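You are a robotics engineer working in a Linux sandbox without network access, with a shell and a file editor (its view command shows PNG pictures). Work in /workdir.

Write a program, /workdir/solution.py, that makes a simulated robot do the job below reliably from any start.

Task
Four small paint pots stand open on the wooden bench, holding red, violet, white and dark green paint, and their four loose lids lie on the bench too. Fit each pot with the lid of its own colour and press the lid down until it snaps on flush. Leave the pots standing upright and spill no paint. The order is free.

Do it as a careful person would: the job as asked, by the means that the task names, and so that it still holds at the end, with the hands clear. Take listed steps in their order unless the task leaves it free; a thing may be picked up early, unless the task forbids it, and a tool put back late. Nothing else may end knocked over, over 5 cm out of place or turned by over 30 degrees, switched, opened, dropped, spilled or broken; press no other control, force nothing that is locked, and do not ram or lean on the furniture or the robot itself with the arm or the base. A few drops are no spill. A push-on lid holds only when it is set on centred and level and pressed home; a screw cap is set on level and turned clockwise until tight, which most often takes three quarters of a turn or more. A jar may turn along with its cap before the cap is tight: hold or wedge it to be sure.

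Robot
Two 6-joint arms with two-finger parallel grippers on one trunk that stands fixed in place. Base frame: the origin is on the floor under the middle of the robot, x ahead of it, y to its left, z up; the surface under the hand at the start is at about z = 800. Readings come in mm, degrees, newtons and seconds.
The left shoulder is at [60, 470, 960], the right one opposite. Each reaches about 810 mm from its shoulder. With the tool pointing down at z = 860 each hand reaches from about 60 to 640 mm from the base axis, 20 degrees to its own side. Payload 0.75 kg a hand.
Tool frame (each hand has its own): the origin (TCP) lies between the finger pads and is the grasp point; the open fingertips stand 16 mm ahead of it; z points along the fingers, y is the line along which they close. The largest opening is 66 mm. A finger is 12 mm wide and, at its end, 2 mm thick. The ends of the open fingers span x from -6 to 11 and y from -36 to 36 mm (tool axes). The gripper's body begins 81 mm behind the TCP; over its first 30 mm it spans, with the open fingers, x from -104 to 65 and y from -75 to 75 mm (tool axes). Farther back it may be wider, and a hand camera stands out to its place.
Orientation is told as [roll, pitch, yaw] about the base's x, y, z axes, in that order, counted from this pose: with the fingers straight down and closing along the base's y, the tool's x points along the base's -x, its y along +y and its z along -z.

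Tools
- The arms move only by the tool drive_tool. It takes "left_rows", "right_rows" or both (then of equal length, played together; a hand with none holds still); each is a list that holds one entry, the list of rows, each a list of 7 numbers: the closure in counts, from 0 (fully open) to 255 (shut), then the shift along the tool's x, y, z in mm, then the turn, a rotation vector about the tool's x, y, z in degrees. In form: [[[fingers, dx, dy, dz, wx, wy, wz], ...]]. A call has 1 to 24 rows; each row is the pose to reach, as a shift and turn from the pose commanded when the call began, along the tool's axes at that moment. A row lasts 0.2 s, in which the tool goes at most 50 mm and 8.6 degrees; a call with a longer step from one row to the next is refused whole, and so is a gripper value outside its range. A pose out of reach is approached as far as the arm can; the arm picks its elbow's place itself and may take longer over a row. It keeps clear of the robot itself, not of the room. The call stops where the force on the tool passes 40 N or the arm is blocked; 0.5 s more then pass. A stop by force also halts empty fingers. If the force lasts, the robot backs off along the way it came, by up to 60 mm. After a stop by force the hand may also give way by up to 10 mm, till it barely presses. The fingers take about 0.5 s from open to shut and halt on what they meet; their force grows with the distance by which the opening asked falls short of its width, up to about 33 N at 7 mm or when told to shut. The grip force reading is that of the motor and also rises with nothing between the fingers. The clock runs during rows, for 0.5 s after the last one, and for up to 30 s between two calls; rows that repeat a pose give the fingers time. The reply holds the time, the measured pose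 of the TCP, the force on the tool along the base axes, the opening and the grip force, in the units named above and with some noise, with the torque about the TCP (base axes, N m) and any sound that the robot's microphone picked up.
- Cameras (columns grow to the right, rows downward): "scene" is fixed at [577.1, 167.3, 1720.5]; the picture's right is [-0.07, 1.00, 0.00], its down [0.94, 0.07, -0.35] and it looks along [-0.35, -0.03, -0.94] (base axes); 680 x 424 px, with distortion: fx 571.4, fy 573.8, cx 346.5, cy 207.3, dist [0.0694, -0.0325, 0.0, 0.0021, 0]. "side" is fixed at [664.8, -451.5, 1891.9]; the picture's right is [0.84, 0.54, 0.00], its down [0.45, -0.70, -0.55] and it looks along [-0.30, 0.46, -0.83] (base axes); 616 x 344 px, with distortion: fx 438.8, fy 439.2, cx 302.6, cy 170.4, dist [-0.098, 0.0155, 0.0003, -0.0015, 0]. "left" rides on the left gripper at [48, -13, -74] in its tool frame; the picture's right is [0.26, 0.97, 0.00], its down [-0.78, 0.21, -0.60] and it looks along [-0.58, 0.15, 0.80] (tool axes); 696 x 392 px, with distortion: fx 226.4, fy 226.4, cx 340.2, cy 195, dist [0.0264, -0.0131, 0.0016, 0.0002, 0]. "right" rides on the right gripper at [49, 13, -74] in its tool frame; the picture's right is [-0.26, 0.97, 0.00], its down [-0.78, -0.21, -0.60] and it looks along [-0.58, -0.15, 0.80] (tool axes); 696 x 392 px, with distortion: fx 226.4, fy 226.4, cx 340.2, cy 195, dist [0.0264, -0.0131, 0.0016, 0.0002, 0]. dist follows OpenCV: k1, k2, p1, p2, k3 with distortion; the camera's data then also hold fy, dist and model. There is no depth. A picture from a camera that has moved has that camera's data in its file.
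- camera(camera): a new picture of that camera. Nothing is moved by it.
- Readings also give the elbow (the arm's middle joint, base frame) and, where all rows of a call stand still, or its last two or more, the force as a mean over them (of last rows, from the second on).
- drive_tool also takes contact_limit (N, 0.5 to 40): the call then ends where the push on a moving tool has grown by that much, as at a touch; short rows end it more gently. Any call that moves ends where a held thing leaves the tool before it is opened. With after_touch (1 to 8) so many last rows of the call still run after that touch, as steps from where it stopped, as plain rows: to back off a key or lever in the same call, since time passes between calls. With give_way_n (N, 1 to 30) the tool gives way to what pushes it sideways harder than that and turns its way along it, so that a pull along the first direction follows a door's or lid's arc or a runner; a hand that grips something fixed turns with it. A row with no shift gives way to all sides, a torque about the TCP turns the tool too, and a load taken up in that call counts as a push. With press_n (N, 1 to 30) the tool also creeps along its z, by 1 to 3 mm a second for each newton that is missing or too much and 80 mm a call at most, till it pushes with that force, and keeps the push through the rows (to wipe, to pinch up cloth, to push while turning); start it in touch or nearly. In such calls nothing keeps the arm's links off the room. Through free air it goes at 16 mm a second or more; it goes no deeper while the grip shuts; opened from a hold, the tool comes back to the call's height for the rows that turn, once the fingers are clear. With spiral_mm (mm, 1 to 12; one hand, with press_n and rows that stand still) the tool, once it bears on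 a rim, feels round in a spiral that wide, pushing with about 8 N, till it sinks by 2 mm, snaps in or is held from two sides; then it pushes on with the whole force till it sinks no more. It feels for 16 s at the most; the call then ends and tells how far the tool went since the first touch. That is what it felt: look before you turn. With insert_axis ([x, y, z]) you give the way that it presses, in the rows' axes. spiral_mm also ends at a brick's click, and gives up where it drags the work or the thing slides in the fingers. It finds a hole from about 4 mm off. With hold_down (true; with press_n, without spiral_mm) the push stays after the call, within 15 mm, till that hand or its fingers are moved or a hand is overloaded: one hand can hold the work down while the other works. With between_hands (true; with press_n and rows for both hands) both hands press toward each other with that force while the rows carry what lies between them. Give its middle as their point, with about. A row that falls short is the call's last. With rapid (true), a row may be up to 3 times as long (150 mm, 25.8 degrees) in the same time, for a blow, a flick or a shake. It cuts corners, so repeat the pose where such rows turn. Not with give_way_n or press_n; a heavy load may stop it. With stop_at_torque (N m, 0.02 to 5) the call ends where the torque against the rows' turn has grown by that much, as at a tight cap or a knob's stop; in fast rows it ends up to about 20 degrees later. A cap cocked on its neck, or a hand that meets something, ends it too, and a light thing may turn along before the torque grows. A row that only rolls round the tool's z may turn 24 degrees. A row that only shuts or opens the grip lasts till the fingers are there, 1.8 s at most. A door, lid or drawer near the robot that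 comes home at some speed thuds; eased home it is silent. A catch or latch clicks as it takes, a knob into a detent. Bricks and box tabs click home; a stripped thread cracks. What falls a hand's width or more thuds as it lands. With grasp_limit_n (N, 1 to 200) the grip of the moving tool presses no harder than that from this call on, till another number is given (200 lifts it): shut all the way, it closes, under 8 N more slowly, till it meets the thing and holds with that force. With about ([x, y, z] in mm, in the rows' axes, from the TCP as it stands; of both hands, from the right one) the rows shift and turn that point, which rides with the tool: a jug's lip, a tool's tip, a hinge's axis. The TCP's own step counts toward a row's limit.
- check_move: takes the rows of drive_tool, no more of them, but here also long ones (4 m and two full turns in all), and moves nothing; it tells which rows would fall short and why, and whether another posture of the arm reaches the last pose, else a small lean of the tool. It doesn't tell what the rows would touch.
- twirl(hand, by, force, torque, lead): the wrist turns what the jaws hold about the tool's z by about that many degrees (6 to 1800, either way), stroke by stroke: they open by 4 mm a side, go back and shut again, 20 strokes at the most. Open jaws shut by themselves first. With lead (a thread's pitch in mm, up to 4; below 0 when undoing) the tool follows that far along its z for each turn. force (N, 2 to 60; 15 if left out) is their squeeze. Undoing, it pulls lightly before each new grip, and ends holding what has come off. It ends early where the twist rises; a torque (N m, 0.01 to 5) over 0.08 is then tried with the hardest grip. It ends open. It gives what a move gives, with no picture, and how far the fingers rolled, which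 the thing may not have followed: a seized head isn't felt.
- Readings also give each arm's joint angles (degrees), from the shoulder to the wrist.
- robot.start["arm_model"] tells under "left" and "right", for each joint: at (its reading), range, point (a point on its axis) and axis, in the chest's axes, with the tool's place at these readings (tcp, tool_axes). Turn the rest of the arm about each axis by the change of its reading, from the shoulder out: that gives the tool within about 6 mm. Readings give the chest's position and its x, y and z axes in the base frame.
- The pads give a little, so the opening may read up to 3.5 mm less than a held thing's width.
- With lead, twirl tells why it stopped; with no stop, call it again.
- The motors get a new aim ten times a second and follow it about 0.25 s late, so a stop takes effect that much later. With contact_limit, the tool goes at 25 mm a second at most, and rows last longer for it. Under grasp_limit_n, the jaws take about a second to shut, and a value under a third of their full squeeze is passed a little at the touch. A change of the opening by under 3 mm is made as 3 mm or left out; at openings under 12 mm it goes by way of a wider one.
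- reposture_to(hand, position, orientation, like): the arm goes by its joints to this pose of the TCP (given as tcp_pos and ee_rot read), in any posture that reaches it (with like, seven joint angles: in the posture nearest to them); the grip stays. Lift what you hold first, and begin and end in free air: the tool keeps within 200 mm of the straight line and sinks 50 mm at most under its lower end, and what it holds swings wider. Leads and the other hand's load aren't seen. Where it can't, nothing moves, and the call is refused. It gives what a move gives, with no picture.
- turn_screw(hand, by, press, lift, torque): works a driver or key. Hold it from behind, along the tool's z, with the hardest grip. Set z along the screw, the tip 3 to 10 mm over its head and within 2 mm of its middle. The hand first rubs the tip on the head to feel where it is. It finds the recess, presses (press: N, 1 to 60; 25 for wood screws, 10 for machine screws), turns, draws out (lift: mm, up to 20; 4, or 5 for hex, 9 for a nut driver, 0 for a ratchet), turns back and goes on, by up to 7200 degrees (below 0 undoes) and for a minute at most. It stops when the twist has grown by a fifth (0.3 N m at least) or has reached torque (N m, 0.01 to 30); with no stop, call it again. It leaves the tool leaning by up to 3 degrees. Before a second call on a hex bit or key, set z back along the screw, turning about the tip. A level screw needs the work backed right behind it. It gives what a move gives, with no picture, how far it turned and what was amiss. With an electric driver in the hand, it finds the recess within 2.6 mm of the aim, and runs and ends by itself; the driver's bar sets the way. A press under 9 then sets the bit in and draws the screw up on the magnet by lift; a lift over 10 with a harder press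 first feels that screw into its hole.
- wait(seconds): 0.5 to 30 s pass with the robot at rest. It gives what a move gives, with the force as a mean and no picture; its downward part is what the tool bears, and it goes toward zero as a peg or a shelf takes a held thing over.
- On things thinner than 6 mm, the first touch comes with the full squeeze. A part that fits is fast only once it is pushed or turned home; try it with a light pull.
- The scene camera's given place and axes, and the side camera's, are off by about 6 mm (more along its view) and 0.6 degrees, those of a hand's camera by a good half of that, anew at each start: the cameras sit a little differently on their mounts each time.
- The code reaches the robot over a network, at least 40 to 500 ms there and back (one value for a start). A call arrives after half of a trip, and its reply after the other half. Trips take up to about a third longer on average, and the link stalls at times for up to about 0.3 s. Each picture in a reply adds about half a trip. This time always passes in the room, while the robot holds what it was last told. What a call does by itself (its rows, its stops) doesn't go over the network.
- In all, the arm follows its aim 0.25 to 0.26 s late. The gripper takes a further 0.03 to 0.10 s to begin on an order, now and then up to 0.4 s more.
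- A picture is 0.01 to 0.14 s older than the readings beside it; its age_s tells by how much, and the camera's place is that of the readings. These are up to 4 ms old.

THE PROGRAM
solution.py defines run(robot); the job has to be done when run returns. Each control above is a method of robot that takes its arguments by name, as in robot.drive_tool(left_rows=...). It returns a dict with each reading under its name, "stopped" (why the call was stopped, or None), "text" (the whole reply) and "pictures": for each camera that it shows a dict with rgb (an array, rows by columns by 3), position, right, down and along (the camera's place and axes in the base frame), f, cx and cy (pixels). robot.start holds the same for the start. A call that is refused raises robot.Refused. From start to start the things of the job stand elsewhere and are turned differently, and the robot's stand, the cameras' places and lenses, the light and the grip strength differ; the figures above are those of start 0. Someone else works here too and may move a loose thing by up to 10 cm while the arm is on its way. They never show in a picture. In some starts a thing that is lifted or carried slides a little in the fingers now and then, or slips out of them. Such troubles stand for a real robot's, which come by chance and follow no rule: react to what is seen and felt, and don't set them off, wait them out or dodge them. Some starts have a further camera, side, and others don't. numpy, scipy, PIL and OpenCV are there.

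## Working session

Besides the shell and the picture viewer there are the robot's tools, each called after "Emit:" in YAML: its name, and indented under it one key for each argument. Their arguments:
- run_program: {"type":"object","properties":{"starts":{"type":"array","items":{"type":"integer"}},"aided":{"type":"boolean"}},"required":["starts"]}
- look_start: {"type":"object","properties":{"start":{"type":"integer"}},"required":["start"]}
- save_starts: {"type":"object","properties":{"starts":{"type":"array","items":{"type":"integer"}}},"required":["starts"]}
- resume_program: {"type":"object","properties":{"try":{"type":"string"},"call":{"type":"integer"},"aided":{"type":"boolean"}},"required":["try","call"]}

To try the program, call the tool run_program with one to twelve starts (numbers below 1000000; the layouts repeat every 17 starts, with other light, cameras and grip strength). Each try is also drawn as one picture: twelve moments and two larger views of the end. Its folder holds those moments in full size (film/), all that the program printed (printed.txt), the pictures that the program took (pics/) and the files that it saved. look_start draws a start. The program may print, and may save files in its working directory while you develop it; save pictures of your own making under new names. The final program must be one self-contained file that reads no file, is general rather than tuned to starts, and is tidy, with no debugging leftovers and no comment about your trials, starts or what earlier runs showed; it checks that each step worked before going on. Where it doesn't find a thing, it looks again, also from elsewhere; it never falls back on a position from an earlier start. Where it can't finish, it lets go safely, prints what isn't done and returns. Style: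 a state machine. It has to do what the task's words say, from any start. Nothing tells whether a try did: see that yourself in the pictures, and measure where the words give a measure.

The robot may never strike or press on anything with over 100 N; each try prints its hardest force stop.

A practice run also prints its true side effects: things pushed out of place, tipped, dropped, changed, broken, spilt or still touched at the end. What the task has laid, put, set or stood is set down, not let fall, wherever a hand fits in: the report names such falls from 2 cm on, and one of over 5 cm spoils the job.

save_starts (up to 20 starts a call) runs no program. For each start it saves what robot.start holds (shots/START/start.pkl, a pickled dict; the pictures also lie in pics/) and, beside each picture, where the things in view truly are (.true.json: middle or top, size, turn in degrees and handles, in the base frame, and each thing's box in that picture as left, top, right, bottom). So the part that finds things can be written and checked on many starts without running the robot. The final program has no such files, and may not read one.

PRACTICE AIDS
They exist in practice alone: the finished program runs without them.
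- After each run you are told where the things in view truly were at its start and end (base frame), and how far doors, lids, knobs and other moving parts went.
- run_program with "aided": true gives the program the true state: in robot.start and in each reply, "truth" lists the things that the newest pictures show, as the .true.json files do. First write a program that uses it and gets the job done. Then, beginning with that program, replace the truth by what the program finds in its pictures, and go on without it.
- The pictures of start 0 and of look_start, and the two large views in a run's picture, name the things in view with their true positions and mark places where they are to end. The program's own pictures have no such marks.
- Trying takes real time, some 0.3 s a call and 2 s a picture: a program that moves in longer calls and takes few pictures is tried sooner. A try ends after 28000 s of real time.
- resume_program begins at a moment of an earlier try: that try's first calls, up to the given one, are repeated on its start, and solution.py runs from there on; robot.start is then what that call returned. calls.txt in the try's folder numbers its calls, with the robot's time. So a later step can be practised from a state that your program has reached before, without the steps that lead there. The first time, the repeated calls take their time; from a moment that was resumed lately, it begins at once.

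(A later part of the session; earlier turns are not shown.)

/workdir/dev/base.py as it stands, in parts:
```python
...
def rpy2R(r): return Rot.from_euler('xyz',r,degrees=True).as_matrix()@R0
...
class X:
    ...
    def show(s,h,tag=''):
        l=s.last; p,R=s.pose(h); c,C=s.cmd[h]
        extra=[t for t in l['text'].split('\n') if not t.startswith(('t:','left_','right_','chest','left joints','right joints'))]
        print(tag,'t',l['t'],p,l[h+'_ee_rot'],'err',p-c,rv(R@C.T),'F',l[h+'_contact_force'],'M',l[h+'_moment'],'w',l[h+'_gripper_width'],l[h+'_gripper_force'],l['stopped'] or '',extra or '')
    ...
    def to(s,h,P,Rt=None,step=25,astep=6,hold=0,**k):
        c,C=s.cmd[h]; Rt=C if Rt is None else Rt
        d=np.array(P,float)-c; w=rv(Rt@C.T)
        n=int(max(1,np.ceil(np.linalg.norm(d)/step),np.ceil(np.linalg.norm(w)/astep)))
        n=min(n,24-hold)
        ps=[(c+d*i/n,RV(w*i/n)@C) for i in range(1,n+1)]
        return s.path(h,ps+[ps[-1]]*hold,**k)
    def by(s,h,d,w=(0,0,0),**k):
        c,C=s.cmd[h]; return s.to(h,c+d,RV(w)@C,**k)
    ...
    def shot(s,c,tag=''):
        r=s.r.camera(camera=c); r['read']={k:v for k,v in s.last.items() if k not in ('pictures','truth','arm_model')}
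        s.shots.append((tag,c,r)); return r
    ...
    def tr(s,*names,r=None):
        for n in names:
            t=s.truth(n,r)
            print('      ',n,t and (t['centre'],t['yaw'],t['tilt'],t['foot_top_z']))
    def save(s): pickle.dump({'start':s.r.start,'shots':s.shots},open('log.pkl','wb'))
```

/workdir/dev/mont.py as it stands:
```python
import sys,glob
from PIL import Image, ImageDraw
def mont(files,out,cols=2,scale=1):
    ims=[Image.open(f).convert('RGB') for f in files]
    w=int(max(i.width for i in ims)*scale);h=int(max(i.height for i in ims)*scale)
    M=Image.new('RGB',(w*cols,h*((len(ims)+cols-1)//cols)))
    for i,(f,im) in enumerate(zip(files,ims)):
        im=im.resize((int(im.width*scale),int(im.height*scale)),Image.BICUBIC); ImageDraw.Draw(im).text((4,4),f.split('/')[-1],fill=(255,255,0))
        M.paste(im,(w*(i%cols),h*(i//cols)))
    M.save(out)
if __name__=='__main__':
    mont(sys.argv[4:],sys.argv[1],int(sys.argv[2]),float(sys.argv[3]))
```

```bash
cd /workdir; cat $(ls -d runs/* | tail -1)/printed.txt | sed 's/ w 65.*//'
```

```text
move t 2.5 [462.6 199.3 953.3] [0.0, 0.3, 0.0] err [-4.4  2.3  3.3] [ 0.   0.3 -0. ] F [-14.5, 9.6, -2.9] M [0.33, 0.27, 0.03]
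 wait t 3.7 [463.3 199.2 952.9] [0.0, 0.2, 0.0] err [-3.7  2.2  2.9] [ 0.   0.2 -0. ] F [-14.7, 8.6, -1.0] M [0.32, 0.25, 0.04]
 wait t 4.9 [463.6 199.1 953. ] [-0.1, 0.2, 0.0] err [-3.4  2.1  3. ] [-0.1  0.2  0. ] F [-11.7, 6.8, -0.9] M [0.32, 0.26, -0.02]
 wait t 6.1 [464.  199.1 952.9] [-0.1, 0.2, 0.0] err [-3.   2.1  2.9] [-0.1  0.2  0. ] F [-11.7, 8.3, -0.9] M [0.29, 0.21, 0.02]
 wait t 7.3 [464.2 199.1 952.9] [-0.1, 0.1, 0.1] err [-2.8  2.1  2.9] [-0.1  0.1  0.1] F [-11.0, 6.5, 0.2] M [0.27, 0.19, 0.03]
 wait t 8.5 [464.4 199.  952.9] [-0.1, 0.1, 0.1] err [-2.6  2.   2.9] [-0.1  0.1  0.1] F [-10.7, 6.6, 0.1] M [0.23, 0.22, 0.03]
 wait3 t 12.2 [464.7 198.8 952.9] [-0.2, 0.1, 0.1] err [-2.3  1.8  2.9] [-0.2  0.1  0.1] F [-7.4, 3.8, 1.2] M [0.14, 0.15, 0.01]
down t 13.3 [467.5 197.  907. ] [-0.4, -0.3, 0.1] err [0.5 0.  7. ] [-0.4 -0.3  0.1] F [2.0, -0.9, 4.6] M [0.3, 0.28, 0.04]
 wait t 14.5 [467.6 197.1 906. ] [-0.4, -0.3, 0.1] err [0.6 0.1 6. ] [-0.4 -0.3  0.1] F [1.8, -1.5, 5.0] M [0.27, 0.3, 0.01]
 wait t 15.8 [467.5 197.2 905.6] [-0.4, -0.3, 0.1] err [0.5 0.2 5.6] [-0.4 -0.3  0.1] F [1.0, -1.0, 5.6] M [0.29, 0.3, 0.03]
 wait t 17.0 [467.4 197.1 905.2] [-0.4, -0.2, 0.1] err [0.4 0.1 5.2] [-0.4 -0.2  0.1] F [-0.3, -0.9, 5.0] M [0.27, 0.28, -0.01]
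 wait t 18.2 [467.3 197.2 904.9] [-0.4, -0.2, 0.1] err [0.3 0.2 4.9] [-0.4 -0.2  0.1] F [0.0, -0.2, 5.1] M [0.25, 0.2, 0.05]
 wait t 19.4 [467.3 197.5 904.7] [-0.3, -0.2, 0.1] err [0.3 0.5 4.7] [-0.3 -0.2  0.1] F [-0.5, -0.4, 3.6] M [0.26, 0.23, 0.01]
 wait3 t 23.1 [466.9 197.5 903.7] [-0.3, -0.1, 0.1] err [-0.1  0.5  3.7] [-0.3 -0.1  0.1] F [-3.0, 1.0, 2.7] M [0.2, 0.16, 0.0]
[1, 0, 0] t 24.6 [466.8 197.5 903.4] [-0.3, -0.1, 0.1] err [-1.2  0.5  3.4] [-0.3 -0.1  0.1] F [-2.0, 1.1, 3.2] M [0.14, 0.16, 0.0]
[1, 0, 0] t 26.1 [466.9 197.4 902.9] [-0.3, 0.0, 0.1] err [-2.1  0.4  2.9] [-0.3 -0.   0.1] F [-13.2, 8.8, -0.2] M [-0.03, -0.14, 0.01]
[1, 0, 0] t 27.7 [468.6 196.6 902. ] [-0.3, -0.1, 0.1] err [-1.4 -0.4  2. ] [-0.3 -0.1  0.1] F [-15.8, 9.1, -2.8] M [-0.17, -0.35, 0.02]
[1, 0, 0] t 29.2 [469.5 195.8 902.5] [-0.3, -0.1, 0.1] err [-1.5 -1.2  2.5] [-0.3 -0.1  0.1] F [-11.4, 7.0, -0.3] M [-0.14, -0.34, -0.01]
[1, 0, 0] t 30.7 [470.3 195.9 902.8] [-0.3, -0.1, 0.0] err [-1.7 -1.1  2.8] [-0.3 -0.1 -0. ] F [-15.1, 9.5, -1.3] M [-0.19, -0.37, 0.05]
[1, 0, 0] t 32.2 [471.4 195.6 902.4] [-0.3, -0.1, 0.0] err [-1.6 -1.4  2.4] [-0.3 -0.1 -0. ] F [-16.6, 10.2, -2.2] M [-0.23, -0.34, -0.01]
[1, 0, 0] t 33.7 [472.3 195.5 902.5] [-0.3, -0.1, 0.0] err [-1.7 -1.5  2.5] [-0.3 -0.1 -0. ] F [-16.0, 10.2, -1.9] M [-0.17, -0.4, 0.02]
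[-1, 0, 0] t 35.2 [472.6 195.8 902.6] [-0.3, -0.1, 0.0] err [-0.4 -1.2  2.6] [-0.3 -0.1 -0. ] F [-8.2, 3.2, 0.2] M [-0.1, -0.17, 0.02]
[-1, 0, 0] t 36.7 [472.6 195.9 902.3] [-0.3, -0.1, 0.0] err [ 0.6 -1.1  2.3] [-0.3 -0.1 -0. ] F [1.7, -1.0, 3.0] M [0.09, 0.0, -0.03]
[-1, 0, 0] t 38.2 [471.2 196.8 900.3] [-0.1, 0.2, 0.0] err [ 0.2 -0.2  0.3] [-0.1  0.2  0. ] F [7.1, -3.9, 3.1] M [0.21, 0.29, 0.01]
[-1, 0, 0] t 39.7 [469.5 197.7 897.9] [0.0, 0.5, 0.0] err [-0.5  0.7 -2.1] [ 0.   0.5 -0. ] F [8.9, -5.2, 3.1] M [0.27, 0.34, 0.01]
[-1, 0, 0] t 41.2 [468.9 197.3 897.5] [0.1, 0.5, 0.0] err [-0.1  0.3 -2.5] [ 0.1  0.5 -0. ] F [8.9, -5.2, 2.7] M [0.2, 0.23, -0.08]
[-1, 0, 0] t 42.7 [467.4 198.  895.5] [0.2, 0.8, 0.0] err [-0.6  1.  -4.5] [ 0.2  0.8 -0. ] F [11.2, -6.9, 2.3] M [0.3, 0.34, -0.03]
[-1, 0, 0] t 44.2 [467.  198.  895.2] [0.2, 0.8, 0.0] err [ 0.   1.  -4.8] [ 0.2  0.8 -0. ] F [10.8, -6.9, 1.9] M [0.23, 0.31, -0.06]
[0, 1, 0] t 45.8 [466.  198.7 893.6] [0.3, 0.9, 0.0] err [-1.   0.7 -6.4] [ 0.3  0.9 -0. ] F [11.6, -7.5, 1.6] M [0.26, 0.37, -0.05]
[0, 1, 0] t 47.2 [465.5 199.  893.1] [0.4, 1.0, 0.0] err [-1.5  0.  -6.9] [ 0.4  1.  -0. ] F [12.1, -7.5, 0.8] M [0.26, 0.35, -0.02]
[0, 1, 0] t 48.8 [465.2 199.2 892.2] [0.4, 1.0, 0.0] err [-1.8 -0.8 -7.8] [ 0.4  1.  -0. ] F [11.9, -8.8, 1.9] M [0.22, 0.35, 0.02]
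[0, 1, 0] t 50.3 [465.2 199.4 892.2] [0.4, 1.0, 0.0] err [-1.8 -1.6 -7.8] [ 0.4  1.  -0. ] F [7.4, -5.5, -0.5] M [0.16, 0.15, 0.06]
[0, 1, 0] t 51.8 [464.7 200.5 891.3] [0.5, 1.2, 0.0] err [-2.3 -1.5 -8.7] [ 0.5  1.2 -0. ] F [12.3, -8.4, 0.9] M [0.23, 0.32, 0.03]
[0, 1, 0] t 53.3 [464.7 201.5 891.1] [0.5, 1.2, 0.0] err [-2.3 -1.5 -8.9] [ 0.5  1.2 -0. ] F [13.5, -10.1, 0.4] M [0.26, 0.34, 0.03]
[0, 1, 0] t 54.8 [464.2 202.7 889.5] [0.6, 1.3, 0.0] err [ -2.8  -1.3 -10.5] [ 0.6  1.3 -0. ] F [12.0, -8.2, -0.9] M [0.16, 0.22, 0.02]
[0, -1, 0] t 56.2 [464.3 202.7 889.7] [0.6, 1.3, 0.0] err [ -2.7  -0.3 -10.3] [ 0.6  1.3 -0. ] F [4.1, -2.3, -4.1] M [0.06, 0.02, 0.01]
[0, -1, 0] t 57.8 [464.2 202.6 890. ] [0.5, 1.3, 0.0] err [ -2.8   0.6 -10. ] [ 0.5  1.3 -0. ] F [-0.4, 0.5, -4.3] M [0.04, 0.05, -0.04]
[0, -1, 0] t 59.3 [464.5 202.4 890.5] [0.5, 1.2, 0.0] err [-2.5  1.4 -9.5] [ 0.5  1.2 -0. ] F [-2.2, 1.9, -4.7] M [-0.01, -0.09, -0.03]
[0, -1, 0] t 60.8 [465.6 201.4 891.8] [0.3, 1.0, 0.0] err [-1.4  1.4 -8.2] [ 0.3  1.  -0. ] F [-5.6, 4.4, -5.0] M [-0.23, -0.33, -0.04]
[0, -1, 0] t 62.4 [467.  200.4 894.1] [0.2, 0.7, 0.0] err [ 0.   1.4 -5.9] [ 0.2  0.7 -0. ] F [-8.7, 5.7, -3.9] M [-0.21, -0.36, 0.0]
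[0, -1, 0] t 63.9 [467.1 200.2 894.5] [0.1, 0.7, 0.0] err [ 0.1  2.2 -5.5] [ 0.1  0.7 -0. ] F [-7.1, 5.5, -3.9] M [-0.21, -0.36, -0.05]
[0, -1, 0] t 65.4 [466.7 199.  894.7] [0.1, 0.6, 0.0] err [-0.3  2.  -5.3] [ 0.1  0.6 -0. ] F [-8.6, 6.6, -4.0] M [-0.21, -0.29, -0.04]
[0, 0, 1] t 66.9 [466.4 198.8 895.1] [0.1, 0.7, 0.0] err [-0.6  1.8 -5.9] [ 0.1  0.7 -0. ] F [-7.2, 5.8, -4.2] M [-0.21, -0.36, -0.02]
[0, 0, 1] t 68.4 [465.8 198.8 895.5] [0.2, 0.8, 0.0] err [-1.2  1.8 -6.5] [ 0.2  0.8 -0. ] F [-6.3, 5.1, -4.3] M [-0.24, -0.38, -0.03]
[0, 0, 1] t 69.9 [466.1 198.5 897.1] [0.2, 0.8, 0.0] err [-0.9  1.5 -5.9] [ 0.2  0.8 -0. ] F [-8.0, 5.0, -5.4] M [-0.23, -0.38, -0.02]
[0, 0, 1] t 71.5 [466.4 198.1 897.6] [0.2, 0.8, 0.0] err [-0.6  1.1 -6.4] [ 0.2  0.8 -0. ] F [-7.6, 6.0, -3.6] M [-0.24, -0.35, -0.04]
[0, 0, 1] t 73.1 [466.1 198.2 898. ] [0.2, 0.8, -0.1] err [-0.9  1.2 -7. ] [ 0.2  0.8 -0.1] F [-2.1, 3.1, -3.9] M [-0.21, -0.38, -0.02]
[0, 0, 1] t 74.7 [466.1 198.1 898.5] [0.3, 0.9, -0.1] err [-0.9  1.1 -7.5] [ 0.3  0.9 -0.1] F [-8.8, 4.9, -4.2] M [-0.25, -0.39, -0.04]
[0, 0, 1] t 76.2 [466.3 197.6 899.9] [0.2, 0.8, -0.1] err [-0.7  0.6 -7.1] [ 0.2  0.8 -0.1] F [-6.8, 5.6, -4.2] M [-0.25, -0.39, -0.05]
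[0, 0, -1] t 77.7 [466.4 197.4 900.2] [0.2, 0.8, -0.1] err [-0.6  0.4 -5.8] [ 0.2  0.8 -0.1] F [1.3, 0.1, -2.3] M [-0.06, -0.12, -0.03]
[0, 0, -1] t 79.3 [466.4 197.3 900.4] [0.2, 0.8, -0.1] err [-0.6  0.3 -4.6] [ 0.2  0.8 -0.1] F [2.5, -2.3, -0.6] M [0.07, 0.05, -0.06]
[0, 0, -1] t 80.8 [466.3 197.2 900.4] [0.2, 0.8, -0.1] err [-0.7  0.2 -3.6] [ 0.2  0.8 -0.1] F [4.0, -2.3, -0.3] M [0.17, 0.24, -0.04]
[0, 0, -1] t 82.4 [466.5 197.1 900.6] [0.2, 0.7, -0.1] err [-0.5  0.1 -2.4] [ 0.2  0.7 -0.1] F [4.9, -2.5, 0.6] M [0.25, 0.42, 0.0]
[0, 0, -1] t 83.9 [466.7 196.9 899.6] [0.1, 0.6, -0.1] err [-0.3 -0.1 -2.4] [ 0.1  0.6 -0.1] F [8.7, -6.3, 3.2] M [0.25, 0.37, -0.04]
[0, 0, -1] t 85.4 [466.7 196.9 899.4] [0.0, 0.5, -0.1] err [-0.3 -0.1 -1.6] [ 0.   0.5 -0.1] F [6.4, -3.8, 2.4] M [0.25, 0.35, -0.02]
[0, 0, -1] t 86.9 [467.  196.7 899.1] [0.0, 0.4, -0.1] err [ 0.  -0.3 -0.9] [ 0.   0.4 -0.1] F [6.6, -4.3, 2.4] M [0.25, 0.37, 0.0]
dither 4 [3, 0, 0] t 90.6 [469.2 196.4 899.8] [-0.2, 0.2, 0.0] err [-0.8 -0.6 -0.2] [-0.2  0.2  0. ] F [-5.8, 4.2, -1.2] M [-0.12, -0.25, -0.02]
 wait t 92.3 [469.2 196.3 899.8] [-0.2, 0.2, 0.0] err [-0.8 -0.7 -0.2] [-0.2  0.2  0. ] F [-4.4, 2.9, 0.0] M [-0.15, -0.17, 0.03]
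dither 4 [0, 3, 0] t 96.0 [468.7 199.6 897.2] [0.0, 0.5, 0.0] err [-1.3 -0.4 -2.8] [ 0.   0.5 -0. ] F [-1.3, -0.8, -1.1] M [-0.08, -0.17, 0.04]
 wait t 97.7 [468.7 199.7 897.2] [0.0, 0.5, 0.0] err [-1.3 -0.3 -2.8] [ 0.   0.5 -0. ] F [-1.8, -0.4, -0.4] M [-0.09, -0.14, 0.01]
dither 4 [-3, -3, 0] t 101.4 [466.4 196.7 897.2] [0.1, 0.6, 0.0] err [-0.6 -0.3 -2.8] [ 0.1  0.6 -0. ] F [3.8, -1.8, -0.6] M [0.04, 0.03, -0.03]
 wait t 103.1 [466.3 196.7 897.1] [0.1, 0.6, 0.0] err [-0.7 -0.3 -2.9] [ 0.1  0.6 -0. ] F [3.3, -1.9, 0.0] M [0.03, 0.0, -0.01]
dither 8 [3, 0, 0] t 106.8 [469.6 196.9 898.8] [0.0, 0.4, 0.0] err [-0.4 -0.1 -1.2] [ 0.   0.4 -0. ] F [-4.0, 2.9, 0.6] M [0.04, 0.03, -0.05]
 wait t 108.6 [469.7 196.8 898.9] [0.0, 0.4, 0.0] err [-0.3 -0.2 -1.1] [ 0.   0.4 -0. ] F [-3.1, 2.7, 0.7] M [0.06, -0.01, -0.01]
dither 8 [0, 3, 0] t 112.3 [469.1 200.9 894.4] [0.2, 0.7, 0.0] err [-0.9  0.9 -5.6] [ 0.2  0.7 -0. ] F [0.3, -0.5, -2.0] M [-0.13, -0.17, 0.05]
 wait t 114.0 [469.1 200.9 894.5] [0.2, 0.7, 0.0] err [-0.9  0.9 -5.5] [ 0.2  0.7 -0. ] F [-4.5, 2.7, -3.0] M [-0.14, -0.22, -0.01]
dither 8 [-3, -3, 0] t 117.7 [466.3 197.6 894.2] [0.2, 0.8, 0.0] err [-0.7  0.6 -5.8] [ 0.2  0.8 -0. ] F [-0.7, 0.3, -1.9] M [-0.02, 0.0, -0.03]
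 wait t 119.3 [466.4 197.5 894.4] [0.2, 0.8, 0.0] err [-0.6  0.5 -5.6] [ 0.2  0.8 -0. ] F [0.3, -0.4, -1.5] M [-0.01, -0.03, -0.04]
```

```bash
cd /workdir; cat > dev/e3.py <<'E'
def run(robot):
    x=X(robot); h='left'; L='violet pot lid'; P='violet paint pot'
    try:
        R=rpy2R([0.5,-0.5,3])
        x.to(h,[370,270,900],R,hold=2); x.show(h,'move'); x.shot(h)
        x.to(h,[370,270,840],R,hold=2); x.show(h,'move'); x.shot(h)
        for i in range(14):
            x.by(h,[0,0,-3 if i>2 else -5],hold=2); x.show(h,'down')
            if x.last[h+'_contact_force'][2]>12: break
        x.shot(h,'touch')
        x.by(h,[0,0,5],hold=2); x.show(h,'up')
        x.grip[h]=255; x.by(h,[0,0,0],hold=3); x.show(h,'close'); x.tr(L,r=x.shot(h,'closed'))
        x.by(h,[0,0,40],hold=2); x.show(h,'lift'); x.tr(L,r=x.shot(h,'lift'))
        x.by(h,[0,0,60],hold=2); x.show(h,'lift'); x.tr(L,r=x.shot(h,'lift'))
        x.to(h,[467,197,915],rpy2R([0.5,-0.5,-6]),hold=2); x.show(h,'over'); x.tr(L,P); x.tr(L,P,r=x.shot(h,'over'))
        x.by(h,[0,0,-15],hold=2); x.show(h,'down'); x.tr(L,P,r=x.shot(h,'over'))
        x.by(h,[0,0,-10],hold=2); x.show(h,'down'); x.tr(L,P,r=x.shot(h,'over'))
    finally: x.save()
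E
cat dev/base.py dev/e3.py > solution.py
```

```text
(no output)
```

Emit:
run_program:
  starts: [0]
  aided: true

```text
start 0: the program ran to its end; ended at 30 s after 27 calls; force stops 0; side effects: pot/cap is still touched; pot/cap does not stay where it was left; picture: runs/005_start0/film.png
truly, at the start (base frame, mm): red paint pot middle [411.0, 381.0, 830.0], turned -138.0 degrees; violet paint pot middle [467.0, 197.0, 830.0], turned 81.0 degrees; white paint pot middle [472.0, 10.0, 830.0], turned 154.0 degrees; dark green paint pot middle [460.0, -117.0, 830.0], turned -94.0 degrees; white pot lid middle [370.0, -90.0, 804.0], turned -90.0 degrees; dark green pot lid middle [370.0, 30.0, 804.0], turned -90.0 degrees; red pot lid middle [370.0, 150.0, 804.0], turned -90.0 degrees; violet pot lid middle [370.0, 270.0, 804.0], turned -90.0 degrees; agate burnisher middle [518.0, -210.0, 806.0], turned 90.0 degrees; fine brush middle [436.0, 242.0, 803.0], turned -105.0 degrees; varnish brush middle [547.0, -223.0, 806.0], turned 90.0 degrees; bole brush middle [575.0, -220.0, 805.0], turned 90.0 degrees; finished olive panel middle [615.0, -15.0, 809.0], turned -92.0 degrees; flat gesso brush middle [625.0, -220.0, 808.0], turned 90.0 degrees; gilded panel middle [615.0, 125.0, 809.0], turned -89.0 degrees; gesso lid middle [725.0, -140.0, 858.0], turned -90.0 degrees
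truly, at the end (base frame, mm): red paint pot middle [411.0, 381.0, 830.0], turned -138.0 degrees; violet paint pot middle [467.0, 197.0, 830.0], turned 81.0 degrees; white paint pot middle [472.0, 10.0, 830.0], turned 154.0 degrees; dark green paint pot middle [460.0, -117.0, 830.0], turned -94.0 degrees; violet pot lid middle [467.0, 197.0, 884.0], turned -100.0 degrees; fine brush middle [436.0, 242.0, 803.0], turned -105.0 degrees; red pot lid middle [370.0, 150.0, 804.0], turned -90.0 degrees; gessoed panel middle [615.0, 265.0, 809.0], turned -91.0 degrees; gilded panel middle [615.0, 125.0, 809.0], turned -89.0 degrees; dark green pot lid middle [370.0, 30.0, 804.0], turned -90.0 degrees; white pot lid middle [370.0, -90.0, 804.0], turned -90.0 degrees; bare lime panel middle [615.0, 405.0, 809.0], turned -88.0 degrees; finished olive panel middle [615.0, -15.0, 809.0], turned -92.0 degrees; agate burnisher middle [518.0, -210.0, 806.0], turned 90.0 degrees; varnish brush middle [547.0, -223.0, 806.0], turned 90.0 degrees; light box power button middle [775.0, 65.0, 822.0], slid to -0.0 (shut 0.0, open 2.0)
truly, parts that move: light box power button slides from 0 (shut) to 2 (open) mm: -0 at the start, -0 to -0 on the way, -0 at the end
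0  
down t 11.9 [371.5 267.6 824.1] [-0.1, -0.6, 3.0] err [ 1.5 -2.4  5.1] [-0.6 -0.1 -0. ] F [-1.5, 1.0, 5.9] M [0.22, 0.27, -0.03] w 65.9 0.0  
down t 13.2 [372.  267.2 821.8] [-0.2, -0.7, 3.0] err [ 2.  -2.8  5.8] [-0.7 -0.2 -0. ] F [1.9, -0.3, 5.7] M [0.23, 0.38, -0.05] w 65.9 0.1  
down t 14.5 [371.7 267.3 818.7] [-0.1, -0.6, 3.0] err [ 1.7 -2.7  5.7] [-0.6 -0.1 -0. ] F [0.5, -0.7, 5.6] M [0.25, 0.37, -0.01] w 65.9 0.1  
down t 15.9 [372.1 267.1 816.5] [-0.2, -0.7, 3.0] err [ 2.1 -2.9  6.5] [-0.7 -0.2 -0. ] F [0.9, -0.2, 6.8] M [0.31, 0.43, 0.03] w 65.9 0.0  
down t 17.2 [372.2 267.2 816.4] [-0.2, -0.8, 3.0] err [ 2.2 -2.8  9.4] [-0.7 -0.3 -0. ] F [-0.8, 0.3, 17.0] M [0.8, 0.67, 0.11] w 65.9 0.0  
up t 18.8 [372.2 267.3 816.4] [-0.2, -0.8, 3.0] err [ 2.2 -2.7  4.4] [-0.7 -0.3 -0. ] F [4.9, -3.8, 6.8] M [0.31, -0.02, -0.01] w 65.9 0.0  
close t 20.5 [372.2 271.4 816.1] [0.4, -0.7, 3.2] err [2.2 1.4 4.1] [-0.1 -0.2  0.2] F [1.8, 2.3, 5.7] M [-0.03, 0.09, 0.0] w 52.6 32.8  
       violet pot lid ([370.0, 272.0, 804.0], -90.0, 0, [800.0, 807.0])
lift t 22.5 [366.1 272.5 842.4] [1.5, 0.8, 3.1] err [-3.9  2.5 -9.6] [0.9 1.4 0.1] F [1.3, 0.5, -11.8] M [-0.14, -0.41, -0.11] w 52.6 33.1  
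       violet pot lid ([364.0, 273.0, 830.0], -90.0, 1, [826.0, 835.0])
lift t 24.5 [367.  271.  901.8] [1.2, 0.8, 3.1] err [ -3.    1.  -10.2] [0.6 1.3 0.1] F [1.2, -1.3, -10.8] M [-0.16, -0.42, -0.05] w 52.6 33.0  
       violet pot lid ([364.0, 271.0, 889.0], -90.0, 1, [885.0, 894.0])
over t 26.8 [467.5 198.  917.6] [0.1, -0.5, -5.9] err [0.5 1.  2.6] [-0.4  0.   0.1] F [-15.8, 10.7, -2.4] M [-0.18, -0.41, 0.03] w 52.6 33.0  
       violet pot lid ([466.0, 198.0, 905.0], -100.0, 1, [901.0, 909.0])
       violet paint pot ([467.0, 197.0, 830.0], 81.0, 0, [800.0, 860.0])
       violet pot lid ([466.0, 198.0, 905.0], -100.0, 1, [901.0, 909.0])
       violet paint pot ([467.0, 197.0, 830.0], 81.0, 0, [800.0, 860.0])
down t 28.5 [468.5 197.1 906.3] [0.0, -0.7, -5.9] err [1.5 0.1 6.3] [-0.5 -0.1  0.1] F [2.8, -0.5, 6.1] M [0.35, 0.29, 0.01] w 52.6 32.8  
       violet pot lid ([467.0, 198.0, 894.0], -100.0, 1, [890.0, 898.0])
       violet paint pot ([467.0, 197.0, 830.0], 81.0, 0, [800.0, 860.0])
down t 30.1 [468.6 196.9 896.9] [0.0, -0.8, -5.9] err [ 1.6 -0.1  6.9] [-0.5 -0.2  0.1] F [2.5, 0.5, 5.0] M [0.35, 0.32, 0.0] w 52.6 32.9  
       violet pot lid ([467.0, 197.0, 885.0], -100.0, 1, [880.0, 889.0])
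       violet paint pot ([467.0, 197.0, 830.0], 81.0, 0, [800.0, 860.0])
```

```bash
cd /workdir; D=$(ls -d runs/* | tail -1); cat $D/printed.txt; tail -3 $D/calls.txt; python3 dev/mont.py /tmp/m.png 2 1 $(ls $D/pics/*left.png | tail -n +3)
```

```text
move t 3.1 [369.5 268.5 906. ] [-0.1, -0.7, 3.0] err [-0.5 -1.5  6. ] [-0.6 -0.2 -0. ] F [-1.2, 0.1, 4.3] M [0.24, 0.25, 0.0] w 65.9 0.1  
move t 5.0 [372.  267.  846.4] [-0.2, -0.8, 3.0] err [ 2.  -3.   6.4] [-0.7 -0.3 -0. ] F [1.5, -0.6, 6.1] M [0.31, 0.34, 0.0] w 65.9 0.1  
down t 6.6 [371.4 267.5 841.2] [-0.2, -0.7, 3.0] err [ 1.4 -2.5  6.2] [-0.7 -0.2 -0. ] F [0.3, -0.5, 6.7] M [0.22, 0.36, -0.02] w 65.9 0.1  
down t 7.9 [371.3 267.6 835.2] [-0.1, -0.7, 3.0] err [ 1.3 -2.4  5.2] [-0.6 -0.2 -0. ] F [1.3, -1.1, 6.9] M [0.27, 0.33, 0.0] w 65.9 0.1  
down t 9.3 [372.1 267.2 830.6] [-0.2, -0.7, 3.0] err [ 2.1 -2.8  5.6] [-0.7 -0.2 -0. ] F [1.5, -0.8, 7.2] M [0.25, 0.34, -0.04] w 65.9 0.0  
down t 10.6 [371.7 267.4 828.3] [-0.2, -0.7, 3.0] err [ 1.7 -2.6  6.3] [-0.7 -0.2 -0. ] F [-0.1, -1.9, 7.0] M [0.26, 0.32, -0.02] w 65.9 0.0  
down t 11.9 [371.5 267.6 824.1] [-0.1, -0.6, 3.0] err [ 1.5 -2.4  5.1] [-0.6 -0.1 -0. ] F [-1.5, 1.0, 5.9] M [0.22, 0.27, -0.03] w 65.9 0.0  
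down t 13.2 [372.  267.2 821.8] [-0.2, -0.7, 3.0] err [ 2.  -2.8  5.8] [-0.7 -0.2 -0. ] F [1.9, -0.3, 5.7] M [0.23, 0.38, -0.05] w 65.9 0.1  
down t 14.5 [371.7 267.3 818.7] [-0.1, -0.6, 3.0] err [ 1.7 -2.7  5.7] [-0.6 -0.1 -0. ] F [0.5, -0.7, 5.6] M [0.25, 0.37, -0.01] w 65.9 0.1  
down t 15.9 [372.1 267.1 816.5] [-0.2, -0.7, 3.0] err [ 2.1 -2.9  6.5] [-0.7 -0.2 -0. ] F [0.9, -0.2, 6.8] M [0.31, 0.43, 0.03] w 65.9 0.0  
down t 17.2 [372.2 267.2 816.4] [-0.2, -0.8, 3.0] err [ 2.2 -2.8  9.4] [-0.7 -0.3 -0. ] F [-0.8, 0.3, 17.0] M [0.8, 0.67, 0.11] w 65.9 0.0  
up t 18.8 [372.2 267.3 816.4] [-0.2, -0.8, 3.0] err [ 2.2 -2.7  4.4] [-0.7 -0.3 -0. ] F [4.9, -3.8, 6.8] M [0.31, -0.02, -0.01] w 65.9 0.0  
close t 20.5 [372.2 271.4 816.1] [0.4, -0.7, 3.2] err [2.2 1.4 4.1] [-0.1 -0.2  0.2] F [1.8, 2.3, 5.7] M [-0.03, 0.09, 0.0] w 52.6 32.8  
       violet pot lid ([370.0, 272.0, 804.0], -90.0, 0, [800.0, 807.0])
lift t 22.5 [366.1 272.5 842.4] [1.5, 0.8, 3.1] err [-3.9  2.5 -9.6] [0.9 1.4 0.1] F [1.3, 0.5, -11.8] M [-0.14, -0.41, -0.11] w 52.6 33.1  
       violet pot lid ([364.0, 273.0, 830.0], -90.0, 1, [826.0, 835.0])
lift t 24.5 [367.  271.  901.8] [1.2, 0.8, 3.1] err [ -3.    1.  -10.2] [0.6 1.3 0.1] F [1.2, -1.3, -10.8] M [-0.16, -0.42, -0.05] w 52.6 33.0  
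       violet pot lid ([364.0, 271.0, 889.0], -90.0, 1, [885.0, 894.0])
over t 26.8 [467.5 198.  917.6] [0.1, -0.5, -5.9] err [0.5 1.  2.6] [-0.4  0.   0.1] F [-15.8, 10.7, -2.4] M [-0.18, -0.41, 0.03] w 52.6 33.0  
       violet pot lid ([466.0, 198.0, 905.0], -100.0, 1, [901.0, 909.0])
       violet paint pot ([467.0, 197.0, 830.0], 81.0, 0, [800.0, 860.0])
       violet pot lid ([466.0, 198.0, 905.0], -100.0, 1, [901.0, 909.0])
       violet paint pot ([467.0, 197.0, 830.0], 81.0, 0, [800.0, 860.0])
down t 28.5 [468.5 197.1 906.3] [0.0, -0.7, -5.9] err [1.5 0.1 6.3] [-0.5 -0.1  0.1] F [2.8, -0.5, 6.1] M [0.35, 0.29, 0.01] w 52.6 32.8  
       violet pot lid ([467.0, 198.0, 894.0], -100.0, 1, [890.0, 898.0])
       violet paint pot ([467.0, 197.0, 830.0], 81.0, 0, [800.0, 860.0])
down t 30.1 [468.6 196.9 896.9] [0.0, -0.8, -5.9] err [ 1.6 -0.1  6.9] [-0.5 -0.2  0.1] F [2.5, 0.5, 5.0] M [0.35, 0.32, 0.0] w 52.6 32.9  
       violet pot lid ([467.0, 197.0, 885.0], -100.0, 1, [880.0, 889.0])
       violet paint pot ([467.0, 197.0, 830.0], 81.0, 0, [800.0, 860.0])
25 28.7 s camera
26 30.1 s drive_tool
27 30.3 s camera
```

View /tmp/m.png

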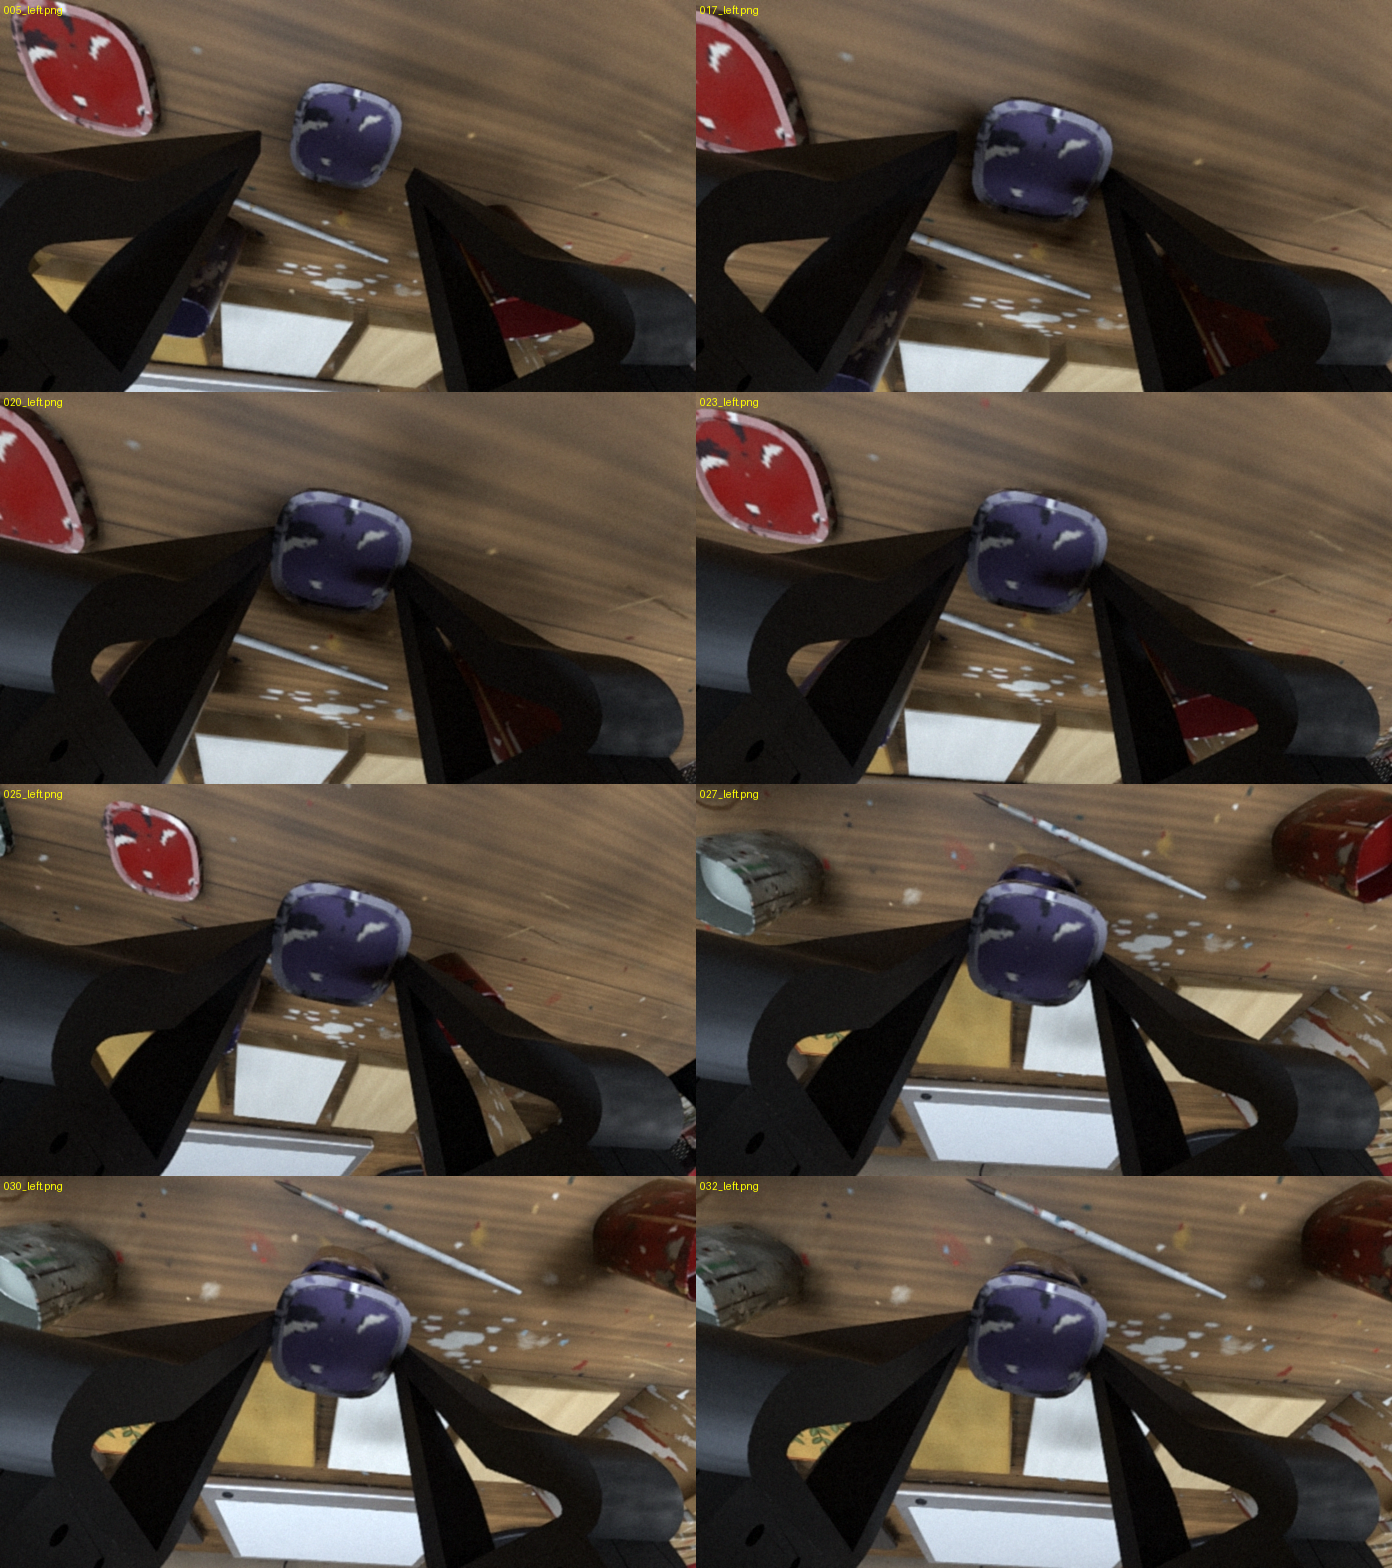

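```bash
cd /workdir; cat > dev/e4.py <<'E'
def run(robot):
    x=X(robot); h='left'; L='violet pot lid'; P='violet paint pot'
    try:
        x.grip[h]=255
        x.cmd[h]=(np.array([467,197,890.]),rpy2R([0.5,-0.5,-6]))
        x.by(h,[DX,DY,0],[0,0,DA],hold=2); x.show(h,'shift'); x.tr(L,P)
        x.by(h,[0,0,-12],hold=2); x.show(h,'down'); x.tr(L,P)
        for i in range(14):
            x.by(h,[0,0,-2],hold=2); x.show(h,'down'); x.tr(L,P)
            if x.last[h+'_contact_force'][2]>36 or x.last['stopped']: break
        x.shot(h,'pressed')
        x.by(h,[0,0,8],hold=2); x.show(h,'ease'); x.tr(L,P)
        x.grip[h]=0; x.by(h,[0,0,0],hold=3); x.show(h,'open'); x.tr(L,P)
        x.by(h,[0,0,40],hold=2); x.show(h,'up'); x.tr(L,P,r=x.shot(h,'up'))
    finally: x.save()
E
(echo "DX,DY,DA=0,0,0"; cat dev/base.py dev/e4.py) > solution.py
```

```text
(no output)
```

Emit:
resume_program:
  try: "005_start0"
  call: 26
  aided: true

```text
start 0: the program ran to its end; ended at 57 s after 21 calls; force stops 0; side effects: none; picture: runs/006_start0/film.png
truly, at the start (base frame, mm): red paint pot middle [411.0, 381.0, 830.0], turned -138.0 degrees; violet paint pot middle [467.0, 197.0, 830.0], turned 81.0 degrees; white paint pot middle [472.0, 10.0, 830.0], turned 154.0 degrees; dark green paint pot middle [460.0, -117.0, 830.0], turned -94.0 degrees; white pot lid middle [370.0, -90.0, 804.0], turned -90.0 degrees; dark green pot lid middle [370.0, 30.0, 804.0], turned -90.0 degrees; red pot lid middle [370.0, 150.0, 804.0], turned -90.0 degrees; violet pot lid middle [370.0, 270.0, 804.0], turned -90.0 degrees; agate burnisher middle [518.0, -210.0, 806.0], turned 90.0 degrees; fine brush middle [436.0, 242.0, 803.0], turned -105.0 degrees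; varnish brush middle [547.0, -223.0, 806.0], turned 90.0 degrees; bole brush middle [575.0, -220.0, 805.0], turned 90.0 degrees; finished olive panel middle [615.0, -15.0, 809.0], turned -92.0 degrees; flat gesso brush middle [625.0, -220.0, 808.0], turned 90.0 degrees; gilded panel middle [615.0, 125.0, 809.0], turned -89.0 degrees; gesso lid middle [725.0, -140.0, 858.0], turned -90.0 degrees
truly, at the end (base frame, mm): red paint pot middle [411.0, 381.0, 830.0], turned -138.0 degrees; violet paint pot middle [470.0, 194.0, 830.0], turned 81.0 degrees; white paint pot middle [472.0, 10.0, 830.0], turned 154.0 degrees; dark green paint pot middle [460.0, -117.0, 830.0], turned -94.0 degrees; violet pot lid middle [470.0, 194.0, 860.0], turned -99.0 degrees; fine brush middle [436.0, 242.0, 803.0], turned -105.0 degrees; red pot lid middle [370.0, 150.0, 804.0], turned -90.0 degrees; gessoed panel middle [615.0, 265.0, 809.0], turned -91.0 degrees; gilded panel middle [615.0, 125.0, 809.0], turned -89.0 degrees; dark green pot lid middle [370.0, 30.0, 804.0], turned -90.0 degrees; white pot lid middle [370.0, -90.0, 804.0], turned -90.0 degrees; bare lime panel middle [615.0, 405.0, 809.0], turned -88.0 degrees; finished olive panel middle [615.0, -15.0, 809.0], turned -92.0 degrees; agate burnisher middle [518.0, -210.0, 806.0], turned 90.0 degrees; varnish brush middle [547.0, -223.0, 806.0], turned 90.0 degrees; light box power button middle [775.0, 65.0, 822.0], slid to -0.0 (shut 0.0, open 2.0)
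truly, parts that move: light box power button slides from 0 (shut) to 2 (open) mm: -0 at the start, -0 to -0 on the way, -0 at the end
.42, 0.48, 0.06] w 52.6 32.3  
       violet pot lid ([468.0, 196.0, 861.0], -100.0, 1, [857.0, 865.0])
       violet paint pot ([468.0, 196.0, 830.0], 81.0, 0, [800.0, 860.0])
down t 45.9 [470.8 194.7 872.8] [-0.4, -1.4, -6.0] err [ 3.8 -2.3 14.8] [-1.  -0.8 -0. ] F [2.4, -2.3, 16.6] M [0.41, 0.49, 0.02] w 52.6 32.9  
       violet pot lid ([469.0, 195.0, 861.0], -100.0, 1, [856.0, 865.0])
       violet paint pot ([469.0, 196.0, 830.0], 81.0, 0, [800.0, 860.0])
down t 47.2 [471.  194.6 872.7] [-0.5, -1.5, -6.0] err [ 4.  -2.4 16.7] [-1.1 -0.9 -0. ] F [3.5, -2.4, 18.1] M [0.35, 0.48, 0.04] w 52.6 33.0  
       violet pot lid ([469.0, 195.0, 861.0], -100.0, 1, [856.0, 865.0])
       violet paint pot ([469.0, 195.0, 830.0], 81.0, 0, [800.0, 860.0])
down t 48.5 [471.  194.2 871.6] [-0.6, -1.7, -5.9] err [ 4.  -2.8 17.6] [-1.2 -1.1  0.1] F [4.2, -3.3, 19.1] M [0.44, 0.49, 0.04] w 52.6 32.2  ['heard: snap']
       violet pot lid ([469.0, 195.0, 860.0], -99.0, 1, [856.0, 864.0])
       violet paint pot ([469.0, 195.0, 830.0], 81.0, 0, [800.0, 860.0])
down t 49.9 [471.  194.1 871.6] [-0.6, -1.7, -5.9] err [ 4.  -2.9 19.6] [-1.2 -1.1  0.1] F [-2.5, 2.0, 20.3] M [0.51, 0.5, 0.07] w 52.6 32.9  
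       violet pot lid ([470.0, 195.0, 860.0], -99.0, 1, [856.0, 864.0])
       violet paint pot ([470.0, 195.0, 830.0], 81.0, 0, [800.0, 860.0])
down t 51.2 [472.  193.7 871.5] [-0.7, -2.0, -5.9] err [ 5.  -3.3 21.5] [-1.3 -1.4  0.1] F [4.2, -3.2, 23.5] M [0.49, 0.55, 0.1] w 52.6 33.1  
       violet pot lid ([470.0, 194.0, 860.0], -99.0, 1, [856.0, 864.0])
       violet paint pot ([470.0, 194.0, 830.0], 81.0, 0, [800.0, 860.0])
ease t 52.9 [471.9 193.7 871.6] [-0.7, -1.9, -5.9] err [ 4.9 -3.3 13.6] [-1.3 -1.3  0.1] F [-1.4, 1.5, 10.2] M [-0.01, -0.36, 0.04] w 52.6 33.0  
       violet pot lid ([470.0, 194.0, 860.0], -99.0, 1, [856.0, 864.0])
       violet paint pot ([470.0, 194.0, 830.0], 81.0, 0, [800.0, 860.0])
open t 54.6 [469.2 195.6 864.3] [-0.2, -1.0, -6.0] err [ 2.2 -1.4  6.3] [-0.7 -0.4 -0. ] F [0.3, -0.9, 4.3] M [-0.04, 0.06, 0.02] w 65.5 0.1  
       violet pot lid ([470.0, 194.0, 860.0], -99.0, 0, [856.0, 863.0])
       violet paint pot ([470.0, 194.0, 830.0], 81.0, 0, [800.0, 860.0])
up t 56.1 [464.6 198.7 880.1] [1.1, 1.4, -5.9] err [ -2.4   1.7 -17.9] [0.8 1.8 0.1] F [1.6, 0.1, -8.5] M [-0.3, -0.33, 0.05] w 65.5 0.0  
       violet pot lid ([470.0, 194.0, 860.0], -99.0, 0, [856.0, 863.0])
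       violet paint pot ([470.0, 194.0, 830.0], 81.0, 0, [800.0, 860.0])
```

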